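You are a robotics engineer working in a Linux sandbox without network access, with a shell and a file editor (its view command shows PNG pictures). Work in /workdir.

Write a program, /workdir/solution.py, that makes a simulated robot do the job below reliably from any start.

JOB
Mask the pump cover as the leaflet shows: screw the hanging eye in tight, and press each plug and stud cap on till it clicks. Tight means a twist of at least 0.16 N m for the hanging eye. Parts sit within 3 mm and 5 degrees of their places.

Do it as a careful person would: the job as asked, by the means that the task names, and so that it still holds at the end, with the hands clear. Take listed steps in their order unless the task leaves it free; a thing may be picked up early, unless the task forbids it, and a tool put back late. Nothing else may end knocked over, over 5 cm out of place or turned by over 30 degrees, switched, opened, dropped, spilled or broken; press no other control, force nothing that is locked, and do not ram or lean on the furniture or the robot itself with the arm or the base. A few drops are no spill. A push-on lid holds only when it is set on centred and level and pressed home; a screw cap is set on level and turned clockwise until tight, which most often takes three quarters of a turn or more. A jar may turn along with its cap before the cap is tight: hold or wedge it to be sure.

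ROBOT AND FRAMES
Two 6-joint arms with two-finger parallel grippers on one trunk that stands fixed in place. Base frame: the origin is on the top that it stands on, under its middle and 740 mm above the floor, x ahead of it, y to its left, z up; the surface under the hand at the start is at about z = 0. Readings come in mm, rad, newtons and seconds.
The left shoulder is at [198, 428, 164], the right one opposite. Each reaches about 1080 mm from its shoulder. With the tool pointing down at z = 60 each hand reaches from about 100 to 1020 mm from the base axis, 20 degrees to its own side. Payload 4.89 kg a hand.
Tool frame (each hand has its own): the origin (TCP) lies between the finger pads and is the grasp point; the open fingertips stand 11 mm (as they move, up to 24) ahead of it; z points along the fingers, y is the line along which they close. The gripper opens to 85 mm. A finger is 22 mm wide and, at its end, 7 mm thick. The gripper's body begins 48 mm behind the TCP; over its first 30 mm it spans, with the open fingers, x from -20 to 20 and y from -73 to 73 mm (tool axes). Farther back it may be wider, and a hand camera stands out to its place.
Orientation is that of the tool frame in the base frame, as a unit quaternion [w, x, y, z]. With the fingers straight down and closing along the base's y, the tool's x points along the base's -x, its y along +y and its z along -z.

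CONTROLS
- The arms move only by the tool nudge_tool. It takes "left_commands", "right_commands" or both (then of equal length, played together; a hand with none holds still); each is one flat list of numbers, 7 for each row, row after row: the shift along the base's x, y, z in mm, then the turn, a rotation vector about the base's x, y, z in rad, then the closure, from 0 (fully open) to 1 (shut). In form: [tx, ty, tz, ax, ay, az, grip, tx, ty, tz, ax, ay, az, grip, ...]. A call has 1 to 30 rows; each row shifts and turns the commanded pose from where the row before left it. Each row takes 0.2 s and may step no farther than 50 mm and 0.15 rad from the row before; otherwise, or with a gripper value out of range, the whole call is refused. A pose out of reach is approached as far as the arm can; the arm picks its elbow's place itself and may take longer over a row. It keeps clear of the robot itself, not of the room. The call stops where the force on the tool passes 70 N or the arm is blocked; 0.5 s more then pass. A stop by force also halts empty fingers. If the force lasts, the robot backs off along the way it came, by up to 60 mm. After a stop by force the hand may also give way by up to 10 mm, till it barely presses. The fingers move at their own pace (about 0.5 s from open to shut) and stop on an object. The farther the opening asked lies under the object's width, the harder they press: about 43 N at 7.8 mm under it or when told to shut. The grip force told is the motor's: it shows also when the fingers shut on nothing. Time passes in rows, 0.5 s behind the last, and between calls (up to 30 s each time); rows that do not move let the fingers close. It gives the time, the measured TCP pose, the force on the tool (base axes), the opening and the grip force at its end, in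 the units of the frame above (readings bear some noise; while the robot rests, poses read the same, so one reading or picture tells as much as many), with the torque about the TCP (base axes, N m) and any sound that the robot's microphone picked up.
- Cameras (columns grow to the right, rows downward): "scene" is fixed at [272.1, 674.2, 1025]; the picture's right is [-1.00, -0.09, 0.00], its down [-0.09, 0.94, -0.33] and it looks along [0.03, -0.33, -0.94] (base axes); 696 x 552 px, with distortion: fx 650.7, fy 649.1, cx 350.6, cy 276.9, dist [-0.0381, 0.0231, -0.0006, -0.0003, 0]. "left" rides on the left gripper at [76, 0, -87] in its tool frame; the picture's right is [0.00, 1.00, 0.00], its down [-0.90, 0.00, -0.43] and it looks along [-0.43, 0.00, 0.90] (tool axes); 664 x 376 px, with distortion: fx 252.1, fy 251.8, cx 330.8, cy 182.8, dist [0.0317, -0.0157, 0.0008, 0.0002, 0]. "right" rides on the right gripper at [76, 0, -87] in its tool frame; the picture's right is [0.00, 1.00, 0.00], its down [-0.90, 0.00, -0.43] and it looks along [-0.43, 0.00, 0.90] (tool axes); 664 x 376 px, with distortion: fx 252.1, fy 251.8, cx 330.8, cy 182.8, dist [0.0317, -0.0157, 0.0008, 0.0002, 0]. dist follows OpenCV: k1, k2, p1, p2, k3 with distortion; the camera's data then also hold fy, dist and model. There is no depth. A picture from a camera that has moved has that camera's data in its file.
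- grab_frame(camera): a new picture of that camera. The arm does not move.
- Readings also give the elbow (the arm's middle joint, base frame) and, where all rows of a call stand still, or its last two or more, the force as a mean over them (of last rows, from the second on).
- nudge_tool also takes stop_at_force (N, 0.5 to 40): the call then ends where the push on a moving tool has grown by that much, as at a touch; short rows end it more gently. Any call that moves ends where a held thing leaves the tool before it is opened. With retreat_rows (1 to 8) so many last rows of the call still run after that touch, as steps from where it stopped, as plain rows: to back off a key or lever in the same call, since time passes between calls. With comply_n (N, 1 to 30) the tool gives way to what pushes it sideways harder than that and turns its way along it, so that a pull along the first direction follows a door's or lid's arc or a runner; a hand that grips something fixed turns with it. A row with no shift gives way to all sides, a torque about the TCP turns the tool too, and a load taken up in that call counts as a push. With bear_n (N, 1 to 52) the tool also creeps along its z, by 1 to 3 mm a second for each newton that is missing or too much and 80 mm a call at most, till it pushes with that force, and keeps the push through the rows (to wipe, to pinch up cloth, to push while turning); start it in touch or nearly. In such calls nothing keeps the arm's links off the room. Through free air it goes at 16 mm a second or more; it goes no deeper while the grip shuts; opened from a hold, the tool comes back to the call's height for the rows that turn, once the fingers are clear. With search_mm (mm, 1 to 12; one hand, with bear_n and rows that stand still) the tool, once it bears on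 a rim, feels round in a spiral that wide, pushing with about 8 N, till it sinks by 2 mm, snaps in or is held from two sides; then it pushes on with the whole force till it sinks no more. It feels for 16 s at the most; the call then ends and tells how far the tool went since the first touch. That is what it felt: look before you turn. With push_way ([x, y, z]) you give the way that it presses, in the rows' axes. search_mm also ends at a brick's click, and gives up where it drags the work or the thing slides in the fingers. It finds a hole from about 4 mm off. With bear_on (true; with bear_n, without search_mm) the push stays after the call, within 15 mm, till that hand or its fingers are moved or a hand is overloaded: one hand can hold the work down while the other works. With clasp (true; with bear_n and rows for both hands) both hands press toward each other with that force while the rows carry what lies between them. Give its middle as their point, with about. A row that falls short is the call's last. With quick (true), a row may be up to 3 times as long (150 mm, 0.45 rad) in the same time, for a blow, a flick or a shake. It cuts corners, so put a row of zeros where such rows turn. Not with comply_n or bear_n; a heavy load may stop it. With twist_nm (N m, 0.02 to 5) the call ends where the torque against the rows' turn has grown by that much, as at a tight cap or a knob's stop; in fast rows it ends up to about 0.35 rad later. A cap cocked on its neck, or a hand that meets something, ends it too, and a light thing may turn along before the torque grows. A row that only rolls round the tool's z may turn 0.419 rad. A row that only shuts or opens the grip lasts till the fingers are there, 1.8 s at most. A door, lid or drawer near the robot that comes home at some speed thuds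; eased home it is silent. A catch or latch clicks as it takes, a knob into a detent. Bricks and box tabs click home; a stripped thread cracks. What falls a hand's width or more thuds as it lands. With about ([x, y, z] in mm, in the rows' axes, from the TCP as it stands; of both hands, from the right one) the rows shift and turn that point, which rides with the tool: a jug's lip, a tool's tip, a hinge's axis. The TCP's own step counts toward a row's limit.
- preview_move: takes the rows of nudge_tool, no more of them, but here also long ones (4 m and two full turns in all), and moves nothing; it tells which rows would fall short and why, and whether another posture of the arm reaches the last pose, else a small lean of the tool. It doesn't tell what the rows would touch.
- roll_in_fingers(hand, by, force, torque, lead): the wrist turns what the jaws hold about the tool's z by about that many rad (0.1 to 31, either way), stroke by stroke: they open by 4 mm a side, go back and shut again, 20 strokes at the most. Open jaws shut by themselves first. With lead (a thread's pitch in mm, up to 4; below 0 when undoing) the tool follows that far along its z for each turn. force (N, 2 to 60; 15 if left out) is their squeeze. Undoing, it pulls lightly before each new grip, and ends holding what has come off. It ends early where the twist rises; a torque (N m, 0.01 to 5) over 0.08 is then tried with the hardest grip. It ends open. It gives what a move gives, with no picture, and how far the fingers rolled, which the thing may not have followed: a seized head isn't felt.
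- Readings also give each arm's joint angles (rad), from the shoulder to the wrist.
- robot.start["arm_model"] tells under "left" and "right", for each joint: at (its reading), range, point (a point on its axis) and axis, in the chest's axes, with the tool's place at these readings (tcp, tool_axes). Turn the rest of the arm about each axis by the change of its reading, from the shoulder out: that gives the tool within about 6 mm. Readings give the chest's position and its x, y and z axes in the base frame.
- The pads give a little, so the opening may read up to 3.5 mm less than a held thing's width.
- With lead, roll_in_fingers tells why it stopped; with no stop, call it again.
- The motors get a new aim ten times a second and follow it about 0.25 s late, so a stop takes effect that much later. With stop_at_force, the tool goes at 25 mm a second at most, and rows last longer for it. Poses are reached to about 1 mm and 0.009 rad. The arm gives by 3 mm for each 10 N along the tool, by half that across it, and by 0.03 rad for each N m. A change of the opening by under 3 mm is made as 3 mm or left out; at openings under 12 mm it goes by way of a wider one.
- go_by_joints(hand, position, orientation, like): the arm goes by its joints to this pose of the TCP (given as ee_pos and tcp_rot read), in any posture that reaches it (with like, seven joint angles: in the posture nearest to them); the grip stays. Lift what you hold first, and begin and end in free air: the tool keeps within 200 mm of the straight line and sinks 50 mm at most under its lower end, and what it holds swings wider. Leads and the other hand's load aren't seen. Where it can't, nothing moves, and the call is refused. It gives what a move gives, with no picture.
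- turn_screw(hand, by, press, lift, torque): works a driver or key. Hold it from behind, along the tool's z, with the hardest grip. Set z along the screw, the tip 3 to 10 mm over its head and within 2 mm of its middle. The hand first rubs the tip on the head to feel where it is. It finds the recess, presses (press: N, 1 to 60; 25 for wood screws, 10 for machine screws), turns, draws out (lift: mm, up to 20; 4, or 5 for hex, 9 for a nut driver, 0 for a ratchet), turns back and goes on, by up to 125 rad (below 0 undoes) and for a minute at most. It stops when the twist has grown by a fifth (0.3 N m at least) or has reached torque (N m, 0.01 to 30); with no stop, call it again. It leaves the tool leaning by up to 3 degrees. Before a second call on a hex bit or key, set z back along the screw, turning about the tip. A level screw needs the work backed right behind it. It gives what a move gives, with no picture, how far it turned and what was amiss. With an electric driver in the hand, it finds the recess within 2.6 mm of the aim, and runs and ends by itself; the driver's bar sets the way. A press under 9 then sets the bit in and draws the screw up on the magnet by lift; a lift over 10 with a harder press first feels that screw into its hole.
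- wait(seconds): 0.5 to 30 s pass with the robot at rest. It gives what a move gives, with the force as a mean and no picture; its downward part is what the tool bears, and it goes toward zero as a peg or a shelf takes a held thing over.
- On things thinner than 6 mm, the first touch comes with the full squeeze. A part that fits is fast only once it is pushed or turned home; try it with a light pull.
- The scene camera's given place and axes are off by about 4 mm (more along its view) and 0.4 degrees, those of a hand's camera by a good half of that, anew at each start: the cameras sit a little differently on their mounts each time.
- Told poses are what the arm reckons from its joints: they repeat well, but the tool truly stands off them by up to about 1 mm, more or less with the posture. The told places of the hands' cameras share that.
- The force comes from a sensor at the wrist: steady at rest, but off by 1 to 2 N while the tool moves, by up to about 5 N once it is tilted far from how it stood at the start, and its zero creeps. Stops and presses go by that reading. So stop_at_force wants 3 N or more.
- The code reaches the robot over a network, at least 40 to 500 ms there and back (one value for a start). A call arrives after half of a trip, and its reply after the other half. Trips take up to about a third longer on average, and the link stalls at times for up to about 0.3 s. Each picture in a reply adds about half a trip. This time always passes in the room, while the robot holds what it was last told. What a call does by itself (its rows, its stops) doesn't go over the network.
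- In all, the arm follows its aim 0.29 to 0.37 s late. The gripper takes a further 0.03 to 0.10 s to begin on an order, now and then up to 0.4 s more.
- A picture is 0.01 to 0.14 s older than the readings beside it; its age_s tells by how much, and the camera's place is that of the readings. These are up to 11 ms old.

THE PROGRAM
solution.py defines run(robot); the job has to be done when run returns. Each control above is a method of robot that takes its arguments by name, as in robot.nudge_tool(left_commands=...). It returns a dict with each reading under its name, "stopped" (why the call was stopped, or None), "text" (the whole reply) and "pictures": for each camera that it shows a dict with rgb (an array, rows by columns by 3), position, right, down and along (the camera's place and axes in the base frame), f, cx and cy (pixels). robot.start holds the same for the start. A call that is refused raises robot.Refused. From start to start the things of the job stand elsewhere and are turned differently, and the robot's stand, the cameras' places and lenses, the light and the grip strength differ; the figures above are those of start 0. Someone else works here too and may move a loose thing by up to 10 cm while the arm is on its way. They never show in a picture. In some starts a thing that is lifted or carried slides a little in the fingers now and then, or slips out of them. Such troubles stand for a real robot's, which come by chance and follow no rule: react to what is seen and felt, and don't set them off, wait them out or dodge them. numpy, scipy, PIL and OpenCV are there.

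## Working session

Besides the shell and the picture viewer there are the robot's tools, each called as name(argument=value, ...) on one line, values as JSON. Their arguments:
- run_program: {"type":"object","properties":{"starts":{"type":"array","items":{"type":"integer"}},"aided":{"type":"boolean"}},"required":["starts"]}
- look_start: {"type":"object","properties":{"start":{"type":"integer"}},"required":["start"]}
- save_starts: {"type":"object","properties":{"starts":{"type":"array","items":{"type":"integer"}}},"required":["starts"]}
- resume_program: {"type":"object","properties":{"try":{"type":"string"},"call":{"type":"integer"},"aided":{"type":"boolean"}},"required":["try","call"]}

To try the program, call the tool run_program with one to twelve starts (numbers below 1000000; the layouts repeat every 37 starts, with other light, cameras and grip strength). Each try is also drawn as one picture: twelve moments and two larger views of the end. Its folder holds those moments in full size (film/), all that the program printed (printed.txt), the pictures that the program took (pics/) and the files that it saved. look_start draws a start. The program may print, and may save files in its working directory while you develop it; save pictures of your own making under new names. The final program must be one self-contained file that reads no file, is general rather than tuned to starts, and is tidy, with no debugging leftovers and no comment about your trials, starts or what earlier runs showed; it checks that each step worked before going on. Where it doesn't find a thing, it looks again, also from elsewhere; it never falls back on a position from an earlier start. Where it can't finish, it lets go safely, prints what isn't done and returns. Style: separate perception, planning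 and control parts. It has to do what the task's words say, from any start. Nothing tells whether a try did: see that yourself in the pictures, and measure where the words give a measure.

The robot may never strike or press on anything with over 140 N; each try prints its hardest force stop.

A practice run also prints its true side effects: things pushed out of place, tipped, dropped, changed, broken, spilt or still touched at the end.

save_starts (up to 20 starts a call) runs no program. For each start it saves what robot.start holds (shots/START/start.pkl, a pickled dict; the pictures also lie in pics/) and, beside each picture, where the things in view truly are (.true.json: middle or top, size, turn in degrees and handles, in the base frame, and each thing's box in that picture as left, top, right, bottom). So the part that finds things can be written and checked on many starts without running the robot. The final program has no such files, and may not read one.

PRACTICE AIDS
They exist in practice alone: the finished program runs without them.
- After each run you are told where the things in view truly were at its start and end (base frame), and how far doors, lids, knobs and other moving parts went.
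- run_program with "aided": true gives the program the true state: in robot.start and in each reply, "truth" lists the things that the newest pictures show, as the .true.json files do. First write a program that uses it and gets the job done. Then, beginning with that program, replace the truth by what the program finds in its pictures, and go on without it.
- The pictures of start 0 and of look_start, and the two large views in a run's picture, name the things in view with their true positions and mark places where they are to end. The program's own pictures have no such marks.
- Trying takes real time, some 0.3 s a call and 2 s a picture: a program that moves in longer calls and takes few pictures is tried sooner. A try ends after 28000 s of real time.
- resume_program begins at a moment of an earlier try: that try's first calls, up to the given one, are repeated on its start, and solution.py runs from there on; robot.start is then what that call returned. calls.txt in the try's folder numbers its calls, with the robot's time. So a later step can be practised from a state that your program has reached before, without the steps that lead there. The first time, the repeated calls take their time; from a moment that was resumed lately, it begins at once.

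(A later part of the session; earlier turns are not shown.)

```bash
cd /workdir && cat dev/src/00_head.py dev/src/10_models.py
```

```text
"""Mask a pump cover: hanging eye, large plug, two small plugs, four stud caps, in that order.

The arm nearer to the cover looks the bench over with its hand camera, and calibrates that camera
on the cover. It takes each part with a slanted hand, turns it upright and stands it in its seat.
Then it comes from above, to screw the eye tight or to press a plug or cap till it snaps.
Lengths are in mm and angles in rad; places are in the base frame unless said otherwise.
"""
from dataclasses import dataclass, field, replace
from functools import cached_property, lru_cache
from itertools import product

import cv2
import numpy as np
from numpy.linalg import norm
from scipy.ndimage import map_coordinates
from scipy.optimize import least_squares
from scipy.spatial.transform import Rotation

# ======================================================================================
# Geometry
# ======================================================================================

EX, EY, UP = np.eye(3)
rad = np.radians


def unit(v):
    v = np.asarray(v, float)
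    return v / np.maximum(norm(v, axis=-1, keepdims=True), 1e-12)


def turn(vector):
    return Rotation.from_rotvec(vector).as_matrix()


def turn_vector(matrix):
    return Rotation.from_matrix(matrix).as_rotvec()


def heading(azimuth):
    return np.stack([np.cos(azimuth), np.sin(azimuth), np.zeros_like(azimuth, float)], -1)


def azimuth_of(v):
    return float(np.arctan2(v[1], v[0]))


def angle_between(a, b):
    return float(np.arccos(np.clip(unit(a) @ unit(b), -1, 1)))


def around(count):
    return np.arange(count) * 2 * np.pi / count


def at_height(point, z):
    return np.array([point[0], point[1], z], float)


def axes_from(z, y=None):
    """Axes with the given z, and with y as near as may be to the given one (level if none)."""
    z = unit(z)
    if y is None:
        y = np.cross(UP, z) if abs(z[2]) < 0.999 else EY
    x = unit(np.cross(y, z))
    return np.column_stack([x, np.cross(z, x), z])


def pointing_down(azimuth, tilt=0.0):
    """Tool axes with the camera's side toward azimuth; a positive tilt swings the fingers that way."""
    return axes_from(-UP, np.cross(-UP, heading(azimuth))) @ turn(EY * tilt)


@dataclass(frozen=True, eq=False)
class Pose:
    p: np.ndarray
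    R: np.ndarray = field(default_factory=lambda: np.eye(3))

    def __matmul__(self, other):
        return Pose(self.p + self.R @ other.p, self.R @ other.R)

    def __call__(self, points):
        return np.asarray(points, float) @ self.R.T + self.p

    def local(self, points):
        return (np.asarray(points, float) - self.p) @ self.R

    def inverse(self):
        return Pose(-self.R.T @ self.p, self.R.T)

    def shifted(self, shift):
        return Pose(self.p + shift, self.R)

    def stepped(self, step):
        """Moved by a shift and a turn vector, both along its own axes."""
        return self @ Pose(np.asarray(step[:3], float), turn(step[3:6]))

    def toward(self, other, share):
        swing = turn_vector(other.R @ self.R.T)
        return Pose(self.p + share * (other.p - self.p), turn(share * swing) @ self.R)

    def gap(self, other):
        return norm(other.p - self.p), norm(turn_vector(other.R @ self.R.T))

    @property
    def axis(self):
        return self.R[:, 2]


def flat_pose(x, y, yaw, z=0.0):
    return Pose(np.array([x, y, z], float), turn(UP * yaw))


@dataclass(frozen=True, eq=False)
class Solid:
    """A prism along its own z with a rounded rectangle as its section: a box, a rod or a plate."""
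    pose: Pose
    half: tuple
    radius: float = 0.0

    def moved(self, pose):
        return Solid(pose @ self.pose, self.half, self.radius)

    def distance(self, points):
        q = np.abs(self.pose.local(points)) - self.half
        side = norm(np.maximum(q[..., :2], 0), axis=-1) + np.minimum(q[..., :2].max(-1), 0) - self.radius
        return np.hypot(np.maximum(side, 0), np.maximum(q[..., 2], 0)) + np.minimum(np.maximum(side, q[..., 2]), 0)

    @cached_property
    def corners(self):
        rim = [np.sign(d) * self.half + self.radius * d for d in heading(around(12) + 0.1)]
        return self.pose([p + UP * z for p in rim for z in (-self.half[2], self.half[2])])


def box(xs, ys, zs, radius=0.0):
    spans = np.array([xs, ys, zs], float)
    half = np.abs(spans[:, 1] - spans[:, 0]) / 2 - [radius, radius, 0]
    return Solid(Pose(spans.mean(1)), tuple(half), radius)


def rod(start, end, radius):
    start, end = np.asarray(start, float), np.asarray(end, float)
    return Solid(Pose((start + end) / 2, axes_from(end - start)), (0, 0, norm(end - start) / 2), radius)


def pillar(x, y, top, radius):
    return rod((x, y, 0), (x, y, top), radius)


# ======================================================================================
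# Shapes of the things and of the robot
# ======================================================================================

@dataclass(frozen=True)
class Kind:
    """A sort of part. Its z axis points up when it is fitted; its origin is its (ring's) middle."""
    name: str
    profile: tuple      # (height, radius) from the lower end up
    colour: str
    rest_slope: float = 0.0     # of its axis, as it lies on its side
    rest_height: float = 0.0    # of its origin, as it lies on its side

    @property
    def foot(self):
        return -self.profile[0][0]

    @property
    def top(self):
        return RING_RADIUS + RING_TUBE if self is EYE else self.profile[-1][0]

    def radius_at(self, height):
        return float(np.interp(height, *np.transpose(self.profile)))


RING_RADIUS, RING_TUBE = 14.0, 3.9      # the eye's ring lies in its own y-z plane
THREAD_PITCH = 1.25
EYE = Kind("hanging eye", ((-35, 4), (-22.1, 4), (-22, 10), (-19, 9.6), (-16, 7.8), (-14, 5.5)), "steel", rad(-10), 6.6)
LARGE_PLUG = Kind("large plug", ((-16.5, 14.3), (16.5, 19.0)), "red", rad(8), 16.5)
SMALL_PLUG = Kind("small plug", ((-15.4, 5.45), (15.4, 9.55)), "blue", rad(7.6), 7.4)
CAP = Kind("stud cap", ((-14.25, 6.85), (11.0, 6.85), (14.25, 4.85)), "green", 0.0, 7.0)
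COLOURED = (LARGE_PLUG, SMALL_PLUG, CAP)


@dataclass(frozen=True)
class Seat:
    """Where a part goes, in the cover's frame."""
    kind: Kind
    mouth: tuple    # the middle of the bore's rim or of the stud's tip
    depth: float    # how far past the mouth the part's lower end comes by its own weight
    entry: float    # how far the hand leads it in


STUDS = [(x, y) for x in (-86, 86) for y in (-51, 51)]
SEATS = ([Seat(EYE, (0, 52, 30), 7.0, 6.0), Seat(LARGE_PLUG, (0, -12, 50), 12.5, 9.0)]
         + [Seat(SMALL_PLUG, (x, 0, 38), 10.5, 7.0) for x in (-68, 68)]
         + [Seat(CAP, (x, y, 35), 18.3, 9.0) for x, y in STUDS])

# The cover's machined edges as (x, y, z, radius), and its plate as (half length, half width, height).
COVER_CIRCLES = ([(0, -12, 50, r) for r in (16.4, 29.4)] + [(0, 52, 30, r) for r in (3.3, 11.5)]
                 + [(x, 0, 38, r) for x in (-68, 68) for r in (6.8, 15.0)] + [(x, y, 15, 10.1) for x, y in STUDS])
COVER_BORES = COVER_CIRCLES[0:8:2]
COVER_PLATE = (109.5, 74.5, 11.5)
COVER_BOSSES = [pillar(0, -12, 50, 29), pillar(0, 52, 30, 11), pillar(-68, 0, 38, 14.5), pillar(68, 0, 38, 14.5)]
COVER_STUDS = [pillar(x, y, 35, 4) for x, y in STUDS]
COVER_SOLIDS = ([box((-110, 110), (-75, 75), (0, 12), 16), box((-68, 68), (-5, 5), (0, 26))]
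                + COVER_BOSSES + COVER_STUDS + [pillar(x, y, 15, 10) for x, y in STUDS])

# The leaflet's sheet leans back toward its own +y; its origin is the middle of its foot.
SHEET_HALF_WIDTH, SHEET_RISE = 210.0, np.array([0, 134.0, 265.0])
LEAFLET_SOLIDS = [Solid(Pose(SHEET_RISE / 2, axes_from(SHEET_RISE)), (1, SHEET_HALF_WIDTH, norm(SHEET_RISE) / 2), 6),
                  box((-200, 200), (70, 195), (0, 130)), box((-200, 200), (20, 195), (0, 30))]

# The wooden holders as (half length, half width, height), with their holes or pegs as (x, y, radius).
BLOCK, BLOCK_HOLES = (65.0, 62.5, 21.0), [(-35, -25, 16.5), (-35, 35, 4.5), (30, -30, 7.5), (30, 30, 7.5)]
BOARD, BOARD_PEGS = (60.0, 60.0, 12.0), [(x, y, 3) for x in (-30, 30) for y in (-30, 30)]
BLOCK_SOLIDS = [box((-BLOCK[0], BLOCK[0]), (-BLOCK[1], BLOCK[1]), (0, BLOCK[2]))]
BOARD_SOLIDS = ([box((-BOARD[0], BOARD[0]), (-BOARD[1], BOARD[1]), (0, BOARD[2]))]
                + [pillar(x, y, 21, r) for x, y, r in BOARD_PEGS])

BENCH = box((-3000, 3000), (-3000, 3000), (-100, 0))
POST_SOLIDS = [pillar(0, 0, 50, 53), box((-105, 62), (-45, 45), (45, 105), 25), rod((-15, 0, 60), (-170, 0, 1000), 28)]

FULL_OPENING = 85.3
PAD_HALF_WIDTH = 11.0
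CAMERA_IN_TOOL = Pose(np.array([76.0, 0, -87.0]), axes_from((-0.4305, 0, 0.9026), (-0.9026, 0, -0.4305)))
CAMERA_SLANT = rad(25.5)


def tip_reach(opening):
    """How far the fingertips stand ahead of the TCP; they swing on links of 57 mm."""
    return 24.3 - 57.15 * (1 - np.sqrt(1 - (opening / 114.3 - 0.094) ** 2))


@lru_cache(maxsize=None)
def finger_solids(opening):
    """What the fingers hide from the hand's camera, in the tool frame."""
    tip, solids = tip_reach(opening), []
    for side in (-1, 1):
        inner = side * opening / 2
        solids += [box((-11, 11), (inner, inner + side * 7.5), (tip - 38, tip)),
                   box((-8, 8), (inner + side * 7, inner + side * 14), (tip - 38, tip - 1)),
                   box((-15, 15), (inner + side, inner + side * 27), (tip - 54, tip - 32))]
        for root, thick in ((14, 11), (58 + opening / 9, 11)):
            link = rod((0, inner + side * (10 if root < 20 else 22), tip - 42), (0, side * root, -66), thick)
            solids.append(replace(link, half=(0, 9, link.half[2])))
    return solids + [box((-20, 20), (-42, 42), (-70, -52))]


@lru_cache(maxsize=None)
def hand_balls(opening):
    """The hand as balls (x, y, z, radius) in the tool frame: tight at the pads, generous farther back."""
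    tip, balls = tip_reach(opening), []
    for side in (-1, 1):
        inner = opening / 2
        balls += [(x, side * (inner + y), tip - z, 0) for x in np.linspace(-11, 11, 7) for y in (0, 3.5, 7)
                  for z in (0, 3.5, 7, 11, 15, 20, 26, 32) if abs(x) == 11 or y != 3.5 or z == 0]
        balls += [(x, side * (inner + 9.5), tip - z, 4) for x in (-4, 4) for z in (10, 15, 20, 26, 32)]
        balls += [(x, side * (inner + y), tip - 45, 13) for x in (-5, 5) for y in (8, 18)]
        for share in (0.33, 0.66, 1):
            y, z = (inner + 18) * (1 - share) + (54 + opening / 7) * share, (tip - 45) * (1 - share) - (62 + opening / 4) * share
            balls += [(x, side * y, z, 14) for x in (-7, 7)]
        balls += [(0, side * 18, -70, 26), (-44, side * 8, -92, 18), (-44, side * 8, -109, 18)]
    balls += [(0, 0, -z, 45) for z in (118, 145, 175, 205, 240)] + [(84, 0, -98, 26), (55, 0, -113, 14)]
    return np.array(balls, float)


@lru_cache(maxsize=None)
def part_balls(kind):
    """A part as balls (x, y, z, radius) in its own frame."""
    low, high = kind.profile[0][0], kind.profile[-1][0]
    heights = np.linspace(low + kind.radius_at(low), high - kind.radius_at(high), 6)
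    balls = [(0, 0, h, kind.radius_at(h)) for h in heights]
    if kind is EYE:
        balls += [(0, RING_RADIUS * c, RING_RADIUS * s, RING_TUBE) for c, s, _ in heading(around(20))]
    return np.array(balls, float)


@dataclass(eq=False)
class Part:
    kind: Kind
    pose: Pose
    steady: bool = False    # whether it stands or lies flat, so that its pose is known exactly

    def solids(self):
        pose, kind = self.pose, self.kind
        if kind is EYE:
            pieces = [((-RING_TUBE, 0, 0), (RING_TUBE, 0, 0), kind.top), (-22 * UP, -15 * UP, 10), (-35 * UP, -22 * UP, 4)]
        else:
            cuts = np.linspace(-kind.foot, kind.top, 2 if kind is CAP else 4)
            pieces = [(a * UP, b * UP, max(kind.radius_at(a), kind.radius_at(b))) for a, b in zip(cuts, cuts[1:])]
        return [rod(*piece).moved(pose) for piece in pieces]


class Chain:
    """Kinematics of one arm, with the elbow up and the wrist ahead. The left arm mirrors the right."""
    UPPER, FORE, OFFSET, WRIST, TOOL = 425.0, 392.0, 134.0, 100.0, 242.1

    def __init__(self, side, start):
        model = start["arm_model"][side]
        self.shoulder = np.add(model["point"][0], start["chest position"])
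        self.mirror = np.array([1.0, 1.0 if side == "right" else -1.0, 1.0])
        self.limits = np.delete(model["range"], 2, axis=0) + [0.06, -0.06]
        self.limits[4] = 0.4, np.pi - 0.4

    def frames(self, q):
        """For rows of joint angles: tool places, tool axes, and each link as (start, end, radius)."""
        pan, lift, bend, pitch, yaw, roll = np.atleast_2d(q).T[..., None]
        ahead = heading(pan[:, 0])
        side = np.cross(UP, ahead)
        elbow = self.UPPER * (np.sin(lift) * ahead + np.cos(lift) * UP)
        wrist = elbow + self.FORE * (np.sin(lift + bend) * ahead + np.cos(lift + bend) * UP)
        dip = lift + bend - pitch
        out = np.cos(dip) * ahead - np.sin(dip) * UP
        z = np.sin(yaw) * np.cross(side, out) + np.cos(yaw) * side
        x = -np.cos(roll) * out - np.sin(roll) * np.cross(z, out)
        knee = wrist + self.OFFSET * side
        hub = knee + self.WRIST * out
        links = [(0 * side - 150 * UP, 0 * side - 90 * UP, 72), (0 * side - 90 * UP, 0 * side + 20 * UP, 62),
                 (0 * side, 158 * side, 62), (138 * side, elbow + 138 * side, 54), (elbow + 150 * side, elbow, 60),
                 (elbow + 7 * side, wrist + 7 * side, 42), (wrist - 13 * side, knee, 44),
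                 (knee - 10 * out, hub + 10 * out, 44), (hub - 20 * z, hub, 44)]
        m = self.mirror
        axes = np.stack([x, np.cross(z, x), z], -1) * m[:, None] * m
        links = [(self.shoulder + a * m, self.shoulder + b * m, r) for a, b, r in links]
        return self.shoulder + (hub + self.TOOL * z) * m, axes, links

    def pose(self, q):
        places, axes, _ = self.frames(q)
        return Pose(places[0], axes[0])

    def joints(self, pose):
        """The joint angles for a tool pose, whatever their limits; None if there are none."""
        m = self.mirror
        x, _, z = (pose.R * m[:, None] * m).T
        hub = (pose.p - self.shoulder) * m - self.TOOL * z
        if norm(hub[:2]) <= self.OFFSET:
            return None
        pan = azimuth_of(hub) - np.arcsin(self.OFFSET / norm(hub[:2]))
        ahead = heading(pan)
        dip = np.arctan2(-z @ ahead, -z[2])
        out = np.cos(dip) * ahead - np.sin(dip) * UP
        wrist = hub - self.WRIST * out
        reach, rise = wrist @ ahead, wrist[2]
        cosine = (reach ** 2 + rise ** 2 - self.UPPER ** 2 - self.FORE ** 2) / (2 * self.UPPER * self.FORE)
        if abs(cosine) > 1:
            return None
        bend = np.arccos(cosine)
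        lift = np.arctan2(reach, rise) - np.arctan2(self.FORE * np.sin(bend), self.UPPER + self.FORE * cosine)
        yaw = np.arccos(z[1] * ahead[0] - z[0] * ahead[1])
        return np.array([pan, lift, bend, lift + bend - dip, yaw, np.arctan2(-x @ np.cross(z, out), -x @ out)])

    def allowed(self, q):
        """Which rows of joint angles lie within the limits and clear of the singular postures."""
        q = np.atleast_2d(q)
        lift, fore = q[:, 1], q[:, 1] + q[:, 2]
        ahead = self.UPPER * np.sin(lift) + self.FORE * np.sin(fore) + self.WRIST * np.cos(fore - q[:, 3])
        return ((q >= self.limits[:, 0]) & (q <= self.limits[:, 1])).all(1) & (ahead > 70) & (q[:, 2] > 0.3)

    def solids(self, q):
        places, axes, links = self.frames(q)
        hand = [box((-60, 105), (-80, 80), (-125, -55)), box((-22, 22), (-80, 80), (-55, 25)), rod(-242 * UP, -120 * UP, 45)]
        return ([rod(a[0] - r * unit(b[0] - a[0]), b[0] + r * unit(b[0] - a[0]), r) for a, b, r in links]
                + [solid.moved(Pose(places[0], axes[0])) for solid in hand])
```

```bash
cd /workdir && cat dev/src/20_view.py dev/src/22_search.py
```

```text
# ======================================================================================
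# Perception: pictures
# ======================================================================================

def share(excess, brightness, low, high):
    """How far a colour's excess, as a share of the brightness, has come from low to high."""
    return np.clip((excess / (brightness + 20) - low) / (high - low), 0, 1)


# Ways to read a picture. The tints are linear, for finding edges exactly; the others are for searching.
SHADES = {
    "red tint": lambda r, g, b: (r + b - 2 * g) / 12,
    "green tint": lambda r, g, b: (2 * g - r - b) / 12,
    "blue tint": lambda r, g, b: np.maximum(b - g, 0) / 6,
    "red": lambda r, g, b: share(np.minimum(r + b - 2 * g, r - g), r, 0.15, 0.45),
    "green": lambda r, g, b: share(g - np.maximum(r, b), g, 0.05, 0.3),
    "blue": lambda r, g, b: share(np.minimum(b - g, (b - r) * 0.7), b, 0.1, 0.33),
    "wood": lambda r, g, b: share(np.minimum(r - b, 2.5 * (g - b)), r, 0.15, 0.35) * np.clip((r - g) / 10, 0, 1),
    "light": lambda r, g, b: 4 * np.log((r + g + b) / 3 + 15),
    "paper": lambda r, g, b: 1.5 * np.log(np.minimum(g, b) + 15),
    "steel": lambda r, g, b: 3 * np.log(b + 15) + 5 * np.log((b + 15) / (np.maximum(r, b) + 15)).clip(-9, -0.15),
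}


class Mount:
    """How a camera truly sits, as a small step (shift, turn) from its told place."""
    SPREAD = np.array([2.5, 2.5, 2.5, rad(0.25), rad(0.25), rad(0.25)])

    def __init__(self):
        self.step = np.zeros(6)


class View:
    """A picture of a hand's camera, with the tool's pose and opening at that moment."""

    def __init__(self, picture, mount, tool, opening):
        self.rgb, self.mount, self.tool, self.opening = picture["rgb"], mount, tool, opening
        self.told = Pose(np.array(picture["position"], float), axes_from(picture["along"], picture["down"]))
        self.focal = np.array([picture["f"], picture.get("fy", picture["f"])], float)
        self.centre = np.array([picture["cx"], picture["cy"]], float) - 0.5
        self.distortion = np.array(picture.get("dist", np.zeros(5)), float)
        self._shades = {}

    @property
    def camera(self):
        return self.told.stepped(self.mount.step)

    def project(self, points, camera=None):
        camera, points = camera or self.camera, np.asarray(points)
        precision = np.result_type(points, np.float32)
        across, down, depth = camera.R.T.astype(precision) @ (points.reshape(-1, 3) - camera.p.astype(precision)).T
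        x, y = (np.where(depth > 1, offset / np.maximum(depth, 1), 2).clip(-2, 2) for offset in (across, down))
        k1, k2, p1, p2, k3 = self.distortion.tolist()
        r2 = np.minimum(x * x + y * y, 2.6)
        gain = 1 + r2 * (k1 + r2 * (k2 + r2 * k3)) + 2 * (p2 * x + p1 * y)
        (fx, fy), (cx, cy) = self.focal.tolist(), self.centre.tolist()
        return np.stack([(x * gain + p2 * r2) * fx + cx, (y * gain + p1 * r2) * fy + cy], -1).reshape(*points.shape[:-1], 2)

    def rays(self, pixels):
        matrix = np.array([[self.focal[0], 0, self.centre[0]], [0, self.focal[1], self.centre[1]], [0, 0, 1]])
        flat = cv2.undistortPoints(np.asarray(pixels, float).reshape(-1, 1, 2), matrix, self.distortion).reshape(-1, 2)
        return unit(np.c_[flat, np.ones(len(flat))] @ self.camera.R.T)

    def on_level(self, pixels, z):
        """Where the rays of these pixels meet a level plane."""
        rays, eye = self.rays(pixels), self.camera.p
        return eye + rays * ((z - eye[2]) / np.minimum(rays[:, 2:], -1e-3))

    def scale(self, point):
        """Pixels to the mm at a point."""
        return self.focal[0] / max(self.camera.local(point)[2], 1.0)

    @staticmethod
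    def sample(image, pixels):
        flat = np.asarray(pixels, np.float32).reshape(-1, 2)
        rows = np.pad(flat, ((0, -len(flat) % 1024), (0, 0))).reshape(-1, 1024, 2)
        values = cv2.remap(image, rows, None, cv2.INTER_LINEAR, borderMode=cv2.BORDER_REPLICATE)
        return values.reshape(-1, *image.shape[2:])[:len(flat)].reshape(*np.shape(pixels)[:-1], *image.shape[2:])

    def covered_by(self, solids, grow=0):
        """A mask of the pixels that these solids cover."""
        mask, camera = np.zeros(self.rgb.shape[:2], np.uint8), self.camera
        for solid in solids:
            corners = solid.corners[camera.local(solid.corners)[:, 2] > 10]
            if len(corners) > 2:
                cv2.fillConvexPoly(mask, cv2.convexHull(np.round(self.project(corners, camera)).astype(np.int32)), 1)
        return cv2.dilate(mask, cv2.getStructuringElement(cv2.MORPH_ELLIPSE, (2 * grow + 1,) * 2))

    @cached_property
    def clear(self):
        """1 where the picture shows the room rather than the hand's own fingers."""
        mask = np.ones(self.rgb.shape[:2], np.float32)
        mask -= self.covered_by([solid.moved(self.tool) for solid in finger_solids(round(self.opening))], 2)
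        mask[:2], mask[-2:], mask[:, :2], mask[:, -2:] = 0, 0, 0, 0
        return mask

    def shows(self, points):
        return self.sample(self.clear, self.project(points)) > 0.99

    def shade(self, name):
        """The picture in one of the SHADES; not a number where the fingers are."""
        if name not in self._shades:
            red, green, blue = cv2.split(cv2.GaussianBlur(self.rgb.astype(np.float32), (0, 0), 0.6))
            self._shades[name] = np.where(self.clear > 0, SHADES[name](red, green, blue), np.nan).astype(np.float32)
        return self._shades[name]


# ======================================================================================
# Perception: searching for a thing by its pattern of light and shade
# ======================================================================================

@dataclass(frozen=True, eq=False)
class Pattern:
    """Pairs of points on a thing: in the given shade the first of a pair stands out against the second."""
    shade: str
    pairs: np.ndarray


def circle_pairs(x, y, z, radius, gap, count):
    """Pairs across a level circle, from inside to outside; the other way with a gap below zero."""
    return np.array([x, y, z]) + heading(around(count))[:, None] * np.array([[radius - gap], [radius + gap]])


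def line_pairs(start, end, across, count):
    return np.linspace(start, end, count)[:, None] + np.array([np.negative(across), across])


def plate_pairs(length, width, height, gap, corner=6):
    """Pairs across the edge of a level rectangle."""
    sides = [line_pairs((corner - length, s * width, height), (length - corner, s * width, height), EY * s * gap, 7) for s in (-1, 1)]
    sides += [line_pairs((s * length, corner - width, height), (s * length, width - corner, height), EX * s * gap, 7) for s in (-1, 1)]
    return np.concatenate(sides)


def cover_pattern(gap):
    rims = [circle_pairs(x, y, z, r, min(gap, r - 1) * (-1 if (x, y, z, r) in COVER_BORES else 1), 12 if r > 15 else 6)
            for x, y, z, r in COVER_CIRCLES]
    return Pattern("light", np.concatenate(rims + [plate_pairs(*COVER_PLATE, gap * 1.5, 20)]))


def leaflet_pattern(gap):
    slope, width = unit(SHEET_RISE), EX * SHEET_HALF_WIDTH
    foot = line_pairs(-0.97 * width, 0.97 * width, -slope * gap, 24)
    sides = [line_pairs(s * width + 10 * slope, s * width + 190 * slope, EX * s * gap, 10) for s in (-1, 1)]
    return Pattern("paper", np.concatenate([foot, *sides]))


def block_pattern(gap):
    holes = [circle_pairs(x, y, BLOCK[2], (r + gap) * 0.75, -(r + gap) * 0.5, 4) for x, y, r in BLOCK_HOLES]
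    return Pattern("light", np.concatenate([plate_pairs(*BLOCK, gap), *holes]))


def board_pattern(gap):
    return Pattern("light", plate_pairs(*BOARD, gap))


def part_pattern(kind, gap=2.2):
    if kind is EYE:
        spokes = heading(around(14))[:, [2, 0, 1]]
        ring = [(RING_RADIUS * s, RING_RADIUS * s + 6.5 * way) for s in spokes for way in (s, -s, EX, -EX)
                if s[2] > -0.85 or way @ s <= 0]
        shank = [(h * UP + r * s, h * UP + (r + 7) * s) for h, r in ((-19, 6), (-20, 6), (-30, 0.5)) for s in heading(around(6))]
        return Pattern(kind.colour, np.array(ring + shank))
    heights = np.linspace(gap - kind.foot, kind.top - gap, 4)
    sides = [circle_pairs(0, 0, h, kind.radius_at(h), gap, 8) for h in heights]
    ends = [circle_pairs(0, 0, h, kind.radius_at(h) * 0.6, 0, 5) + np.sign(h) * gap * np.array([-UP, UP])
            for h in (-kind.foot, kind.top)]
    return Pattern(kind.colour, np.concatenate(sides + ends))


def match(images, pattern, places, axes):
    """How well the pattern shows at each of many poses, from -1 to 1; images maps views to their shade."""
    scores = []
    for first in range(0, len(places), 1000):
        turned = pattern.pairs.reshape(-1, 3) @ np.swapaxes(axes[first:first + 1000], 1, 2)
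        points = (places[first:first + 1000, None] + turned).astype(np.float32)
        total, seen = 0, 0
        for view, image in images.items():
            values = view.sample(image, view.project(points))
            contrast = np.tanh(values[:, 0::2] - values[:, 1::2])
            total, seen = total + np.nansum(contrast, 1), seen + np.isfinite(contrast).sum(1)
        scores.append(total / np.maximum(seen, len(pattern.pairs) * (0.3 + 0.3 * len(images))))
    return np.concatenate(scores)


def best_matches(images, pattern, places, axes, count=1, apart=0.0):
    """The best poses among all the places, each taken with all the axes; no two of them alike."""
    places, axes = np.repeat(places, len(axes), 0), np.tile(axes, (len(places), 1, 1))
    scores, found = match(images, pattern, places, axes), []
    while len(found) < count and np.isfinite(scores).any():
        best = scores.argmax()
        found.append(Pose(places[best], axes[best]))
        scores[norm(places - places[best], axis=1) + 20 * norm(axes - axes[best], axis=(1, 2)) <= apart] = -np.inf
    return found


def climb(images, pattern, pose, spread, rounds=6):
    """Improves a pose by ever smaller random steps (shift, turn along the base's axes); gives (score, pose)."""
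    rng, score = np.random.default_rng(0), -1.0
    for scale in np.geomspace(1, 0.12, rounds):
        steps = rng.normal(0, scale, (40 * np.count_nonzero(spread), 6)) * spread
        steps[0] = 0
        places, axes = pose.p + steps[:, :3], turn(steps[:, 3:]) @ pose.R
        scores = match(images, pattern, places, axes)
        score, pose = float(scores.max()), Pose(places[scores.argmax()], axes[scores.argmax()])
    return score, pose


def level_spread(shift, yaw):
    return np.array([shift, shift, 0, 0, 0, yaw], float)


def grid(middle, radius, step):
    ticks = np.arange(-(radius // step), radius // step + 1) * step
    offsets = np.stack([*np.meshgrid(ticks, ticks), np.zeros((len(ticks),) * 2)], -1).reshape(-1, 3)
    return middle + offsets[norm(offsets, axis=1) <= radius]


def yaws(angles):
    return turn(np.multiply.outer(angles, UP))


def shades_of(views, name, hidden=()):
    """The views in a shade, with what the hidden solids cover left out."""
    return {view: np.where(view.covered_by(hidden, 1) > 0, np.float32(np.nan), view.shade(name)) for view in views}


def blob_places(images, height, least_area):
    """Where the blobs of a colour lie, if they are at this height; least_area is in mm squared."""
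    places = []
    for view, image in images.items():
        _, _, stats, middles = cv2.connectedComponentsWithStats((image > 0.5).astype(np.uint8))
        if len(middles) > 1:
            places += [place for place, area in zip(view.on_level(middles[1:], height), stats[1:, 4])
                       if area / view.scale(place) ** 2 > least_area and norm(place - view.camera.p) < 800]
    return places


def thinned(places, apart):
    kept = []
    for place in places:
        if all(norm(place - other) > apart for other in kept):
            kept.append(place)
    return kept


def find_cover(views, places):
    """The cover, if its large bore lies over one of the places: (score, pose)."""
    images, (x, y, z, _) = shades_of(views, "light"), COVER_CIRCLES[0]
    rims = np.concatenate([circle_pairs(0, 0, z, r, gap, 8) for (*_, r), gap in zip(COVER_CIRCLES, (-5, 5))])
    found = []
    for bore in best_matches(images, Pattern("light", rims), places, np.eye(3)[None], 6, 20):
        axes = yaws(around(72))
        middles = bore.p - axes @ [x, y, 0]
        for best in np.argsort(-match(images, cover_pattern(4), middles, axes))[:2]:
            found.append(climb(images, cover_pattern(3), Pose(middles[best], axes[best]), level_spread(2, 0.03), 3))
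    return max(found, key=lambda pair: pair[0])


def find_leaflet(views, places, facing):
    """The leaflet, if its foot is near one of the places and it leans about the given way: (score, pose)."""
    images = shades_of(views, "paper")
    axes = yaws(azimuth_of(facing) - np.pi / 2 + rad(np.arange(-36, 37, 6)))
    rough = best_matches(images, leaflet_pattern(12), places, axes, 4, 25)
    return max((climb(images, leaflet_pattern(4), pose, level_spread(8, 0.04)) for pose in rough), key=lambda pair: pair[0])


def find_holder(views, pattern, places):
    """A wooden holder near one of the places: (score, pose)."""
    images, found = shades_of(views, "light"), [(0.0, None)]
    for place in places:
        for pose in best_matches(images, pattern(7), grid(at_height(place, 0), 18, 6), yaws(around(48)), 2, 15):
            pose = climb(images, pattern(4), pose, level_spread(3, 0.05), 3)[1]
            found.append(climb(images, pattern(2), pose, level_spread(1, 0.015), 4))
    return max(found, key=lambda pair: pair[0])
```

```bash
cd /workdir && cat dev/src/24_fit.py dev/src/26_parts.py
```

```text
# ======================================================================================
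# Perception: fitting a thing's outline to the edges in the pictures
# ======================================================================================

def image_normals(view, pose, points, tangents, outward):
    """Unit normals, in the picture, of an outline given in the thing's frame."""
    pixels = view.project(pose(points))
    along, out = (view.project(pose(points + 0.2 * way)) - pixels for way in (tangents, outward))
    normals = unit(along[:, ::-1] * [1, -1])
    return normals * np.sign((normals * out).sum(1, keepdims=True))


def cover_outline(view, pose):
    """The cover's machined edges: points in its frame, and their normals in the picture."""
    spokes = [heading(around(int(14 + 1.5 * r))) for *_, r in COVER_CIRCLES]
    points = np.vstack([np.array(centre) + r * s for (*centre, r), s in zip(COVER_CIRCLES, spokes)])
    spokes = np.vstack(spokes)
    return points, image_normals(view, pose, points, np.cross(UP, spokes), spokes)


def hull_outline(view, pose, profile):
    """The silhouette of a convex turned shape, with a point for each mm."""
    rims = np.vstack([h * UP + r * heading(around(48)) for h, r in profile])
    pixels = view.project(pose(rims))
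    hull = cv2.convexHull(pixels.astype(np.float32), returnPoints=False)[:, 0]
    hull = np.append(hull, hull[0])
    edges = np.diff(pixels[hull], axis=0)
    run = np.r_[0, np.cumsum(norm(edges, axis=1) + 1e-6)]
    marks = np.arange(0.5, run[-1] / view.scale(pose.p)) * view.scale(pose.p)
    points = np.column_stack([np.interp(marks, run, coordinate) for coordinate in rims[hull].T])
    return points, unit(edges[np.searchsorted(run, marks) - 1][:, ::-1] * [1, -1])


def eye_outline(view, pose):
    """The silhouettes of ring, collar and stem, where they do not overlap."""
    camera = pose.local(view.camera.p)
    spokes = heading(around(72))[:, [2, 0, 1]]
    tangents = np.cross(EX, spokes)
    across = unit(np.cross(tangents, RING_RADIUS * spokes - camera))
    spokes, tangents, across = np.tile(spokes, (2, 1)), np.tile(tangents, (2, 1)), np.vstack([across, -across])
    ring = RING_RADIUS * spokes + RING_TUBE * across
    pieces = [(ring, image_normals(view, pose, ring, tangents, across)),
              hull_outline(view, pose, EYE.profile[2:]), hull_outline(view, pose, EYE.profile[:2])]
    points, normals = map(np.vstack, zip(*pieces))
    x, y, z = np.moveaxis(points[:, None] + unit(camera - points)[:, None] * np.arange(-36, 37, 1.5)[:, None], -1, 0)
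    in_ring = np.hypot(np.hypot(y, z) - RING_RADIUS, x) < RING_TUBE - 0.3
    in_shank = np.hypot(x, y) < np.interp(z, *np.transpose(EYE.profile), left=0, right=0) - 0.3
    free = ~(in_ring | in_shank & (z > 0.3 - EYE.foot)).any(1)
    return points[free], normals[free]


def in_sight(view, points, solids):
    """Which points are hidden neither by the fingers nor by the solids."""
    lines = points[:, None] + unit(view.camera.p - points)[:, None] * np.arange(2, 70, 3.0)[:, None]
    seen = view.shows(points)
    for solid in solids:
        if solid.distance(points).min() < 70:
            seen &= solid.distance(lines).min(1) > -0.5
    return seen


def trace(view, shade, pixels, normals, reach, signed):
    """How far along each normal the strongest edge lies, in pixels; not a number where there is none."""
    steps = np.arange(-reach - 2.5, reach + 2.51, 0.25)
    values = view.sample(view.shade(shade), pixels[:, None] + steps[:, None] * normals[:, None])
    fall, steps = np.nan_to_num(values[:, :-4] - values[:, 4:]), steps[2:-2]
    best = ((fall if signed else np.abs(fall)) * (np.abs(steps) <= reach) / (1 + (steps / reach) ** 2 / 2)).argmax(1)
    peak = fall[np.arange(len(fall)), best][:, None]
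    weights = np.maximum(fall * np.sign(peak) - 0.5 * np.abs(peak), 0) * (np.abs(steps - steps[best, None]) <= 2)
    offsets = weights @ steps / (weights.sum(1) + 1e-9)
    strong = (peak if signed else np.abs(peak))[:, 0] > 0.12
    return np.where(strong & (np.abs(offsets) <= reach), offsets, np.nan)


@dataclass
class Fit:
    pose: Pose
    support: float      # the share of the visible outline that lies on an edge
    seen: int           # how many points of the outline were visible


def fit_outline(views, outline, shade, pose, slack, reaches, hiders=(), frame=np.eye(3), mount=None, starts=None):
    """Moves a pose till its outline lies on the edges within reach (mm).

    slack is how far it may shift and turn along the frame's axes. A mount that is given is adjusted too;
    starts then tell where the thing seems to be in each view.
    """
    slack = np.r_[slack, Mount.SPREAD * (mount is not None)]
    free = np.flatnonzero(slack)
    state = np.r_[np.zeros(6), views[0].mount.step / Mount.SPREAD * (mount is not None)]

    def posed(x):
        step = x * slack
        return Pose(pose.p + frame @ step[:3], turn(frame @ step[3:6]) @ pose.R)

    def misses(x):
        at = posed(x)
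        return np.concatenate([((view.project(at(points), view.told.stepped(x[6:] * slack[6:]) if mount else None)
                                 - targets) * normals).sum(1) for view, points, normals, targets in marks])

    for reach in reaches:
        marks, seen = [], 0
        for view, at in zip(views, starts or [posed(state)] * len(views)):
            points, normals = outline(view, at)
            pixels, visible = view.project(at(points)), in_sight(view, at(points), hiders(at) if callable(hiders) else hiders)
            offsets = trace(view, shade, pixels, normals, max(1.5, round(reach * view.scale(at.p))), shade.endswith("tint"))
            found = visible & np.isfinite(offsets)
            marks.append((view, points[found], normals[found], (pixels + offsets[:, None] * normals)[found]))
            seen += int(visible.sum())
        miss = misses(state)
        slopes = np.column_stack([(misses(state + 1e-4 * np.eye(12)[k]) - miss) / 1e-4 for k in free])
        change = np.zeros(len(free))
        for width in np.geomspace(20 if starts else reach, max(reach / 4, 0.4), 6):
            weighted = slopes.T / (1 + ((miss + slopes @ change) / width) ** 2)
            change = -np.linalg.solve(weighted @ slopes + np.eye(len(free)), weighted @ miss + state[free])
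        state[free] += change
        starts = None
        if mount:
            mount.step = state[6:] * slack[6:]
    support = np.exp(-0.5 * (misses(state) / 0.6) ** 2).sum() / max(seen, 1)
    return Fit(posed(state), float(support), seen)


def fit_cover(views, pose, reaches, others=(), **calibration):
    def hiders(at):
        return [solid.moved(at) for solid in COVER_BOSSES + COVER_STUDS] + list(others)

    return fit_outline(views, cover_outline, "light", pose, [10, 10, 0.05, 0, 0, 0.1], reaches, hiders, **calibration)


def calibrate(views, pose):
    """Finds the cover and the true mount of the camera together, from views that differ well."""
    starts = []
    for view in views:
        rough = climb(shades_of([view], "light"), cover_pattern(4), pose, np.array([4, 4, 2, 0, 0, 0.01]), 4)[1]
        starts.append(fit_outline([view], cover_outline, "light", rough, [10, 10, 5, 0.02, 0.02, 0.1], (4, 3, 2)).pose)
    return fit_cover(views, at_bench(pose), (2, 2, 1.5, 1, 1), mount=views[0].mount, starts=starts)


def at_bench(pose):
    return Pose(at_height(pose.p, 0), pose.R)


def fit_part(views, kind, pose, slack, reaches, hiders=(), frame=np.eye(3)):
    if kind is EYE:
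        return fit_outline(views, eye_outline, kind.colour, pose, slack, reaches, hiders, frame)
    return fit_outline(views, lambda view, at: hull_outline(view, at, kind.profile), f"{kind.colour} tint",
                       pose, slack, reaches, hiders, frame)


# ======================================================================================
# Perception: the loose parts
# ======================================================================================

SUPPORTS = (0.0, BOARD[2], BLOCK[2])    # the heights of what a part may rest on


def sloped(azimuth, slope):
    return heading(azimuth) * np.cos(slope) + UP * np.sin(slope)


def lying_pose(kind, place, azimuth, support=0.0):
    """A part on its side, with its top end toward the azimuth."""
    return Pose(at_height(place, support + kind.rest_height), axes_from(sloped(azimuth, kind.rest_slope)))


@lru_cache(maxsize=None)
def attitudes(kind):
    """Axes that cover all ways in which a part may be turned."""
    ways = [UP, -UP] + [sloped(a, rad(s)) for s in (-60, -30, 0, 30, 60) for a in around(8 if abs(s) == 60 else 14)]
    spins = around(10)[:5] if kind is EYE else [0.0]
    return np.array([axes_from(way) @ turn(UP * spin) for way in ways for spin in spins])


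def part_images(views, kind, hidden):
    """Per view, from 0 to 1, how much each pixel looks like this kind of part."""
    images = shades_of(views, kind.colour, hidden)
    if kind is EYE:
        for view, image in images.items():
            size = int(12 * view.focal[0] / max(view.camera.p[2], 120)) * 2 + 1
            disc = cv2.getStructuringElement(cv2.MORPH_ELLIPSE, (size, size))
            ground = cv2.dilate(cv2.erode(np.nan_to_num(view.shade("steel"), nan=99), disc), disc)
            coloured = cv2.dilate(sum(view.shade(other.colour) > 0.5 for other in COLOURED).astype(np.uint8), np.ones((5, 5)))
            images[view] = np.clip((image - ground) / 1.6, 0, 1) * (coloured == 0)
    return images


def rough_pose(images, kind, seed):
    """The pose near a seed in which a part matches best: (score, pose)."""
    heights = (7, 14, 21, 30, 40, 48) if kind is EYE else kind.rest_height + np.array([0, 6, 12, 21])
    places = np.vstack([grid(at_height(seed, z), 15, 5) for z in heights])
    core = Pattern(kind.colour, np.array([(r * s, 45 * s) for s in heading(around(8)) for r in ((14,) if kind is EYE else (0, 4))]))
    middles = [pose.p for pose in best_matches(images, core, places, np.eye(3)[None], 24 if kind is EYE else 12)]
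    starts = best_matches(images, part_pattern(kind, 3), np.array(middles), attitudes(kind), 4, 16)
    lying = np.array([lying_pose(kind, seed, a).R for a in around(24)])
    starts += best_matches(images, part_pattern(kind, 3), grid(at_height(seed, kind.rest_height), 15, 3), lying)
    spread = np.array([2, 2, 2, 0.15, 0.15, 0.15])
    return max((climb(images, part_pattern(kind), pose, spread) for pose in starts), key=lambda pair: pair[0])


def resting(kind, pose):
    """The stable pose that is close to this one, with its slack for a fit; None if there is none."""
    slope = np.arcsin(np.clip(pose.axis[2], -1, 1))
    if kind is not EYE and abs(slope) > rad(82):
        return Pose(pose.p, axes_from(UP * np.sign(slope))), [5, 5, 5, 0, 0, 0]
    for support in SUPPORTS:
        lying = lying_pose(kind, pose.p, azimuth_of(pose.axis), support)
        if (abs(lying.p[2] - pose.p[2]) < 2.5 and abs(slope - kind.rest_slope) < rad(8)
                and (kind is not EYE or abs(pose.R[2, 1]) < 0.17)):
            return lying, [5, 5, 0, 0, 0, 0.2]
    return None


def hollow(views, pose):
    """How much darker than its body the cap's lower end is, in the view that faces it best; 0 if none does."""
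    end = pose(-UP * CAP.foot)
    view = max(views, key=lambda v: unit(end - v.camera.p) @ pose.axis * v.shows(end) * v.scale(end))
    if unit(end - view.camera.p) @ pose.axis < 0.45 or view.scale(end) < 1:
        return 0.0
    darkness = np.diff(view.sample(view.shade("light"), view.project(np.array([end, pose.p + 5 * pose.axis]))))
    return float(np.nan_to_num(darkness[0]).clip(0, 2) / 2)


def exact_part(views, kind, pose, hiders):
    """Fits a part from a rough pose. It comes out with no doubt where it is seen well and rests stably."""
    starts = [pose] if kind is EYE else [pose, pose @ Pose(np.zeros(3), turn(EX * np.pi))]
    fits = [fit_part(views, kind, start, [4, 4, 4, 0.2, 0.2, 0.2], (3.5, 3, 2, 1.5), hiders) for start in starts]
    fit = max(fits, key=lambda f: f.support + (0.1 * hollow(views, f.pose) if kind is CAP else 0))
    rest = resting(kind, fit.pose)
    if rest:
        settled = fit_part(views, kind, *rest, (2, 1.5, 1.5), hiders)
        if settled.support > fit.support - 0.1:
            return Part(kind, settled.pose, steady=True)
    return Part(kind, fit.pose)


def find_parts(views, kind, hidden, hiders, within):
    """The parts of a kind at the places that within accepts, best first. What is hidden is not searched."""
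    images, found, tried = part_images(views, kind, hidden), [], []
    for _ in range(16):
        seeds = [seed for seed in blob_places(images, kind.rest_height + 5, 150 if kind is EYE else 110)
                 if within(seed) and all(norm(seed - other) > 12 for other in tried)]
        if not seeds:
            break
        seed = max(seeds, key=lambda s: sum(np.exp(-norm(s - other) / 10) for other in seeds))
        score, pose = rough_pose(images, kind, seed)
        tried.append(seed)
        if score > 0.17:
            found.append((score, exact_part(views, kind, pose, hiders)))
            tried.pop() if norm(pose.p - seed) < 12 else None
            for view, image in images.items():
                image *= 1 - view.covered_by(found[-1][1].solids(), 1)
    return sorted(found, key=lambda pair: -pair[0])
```

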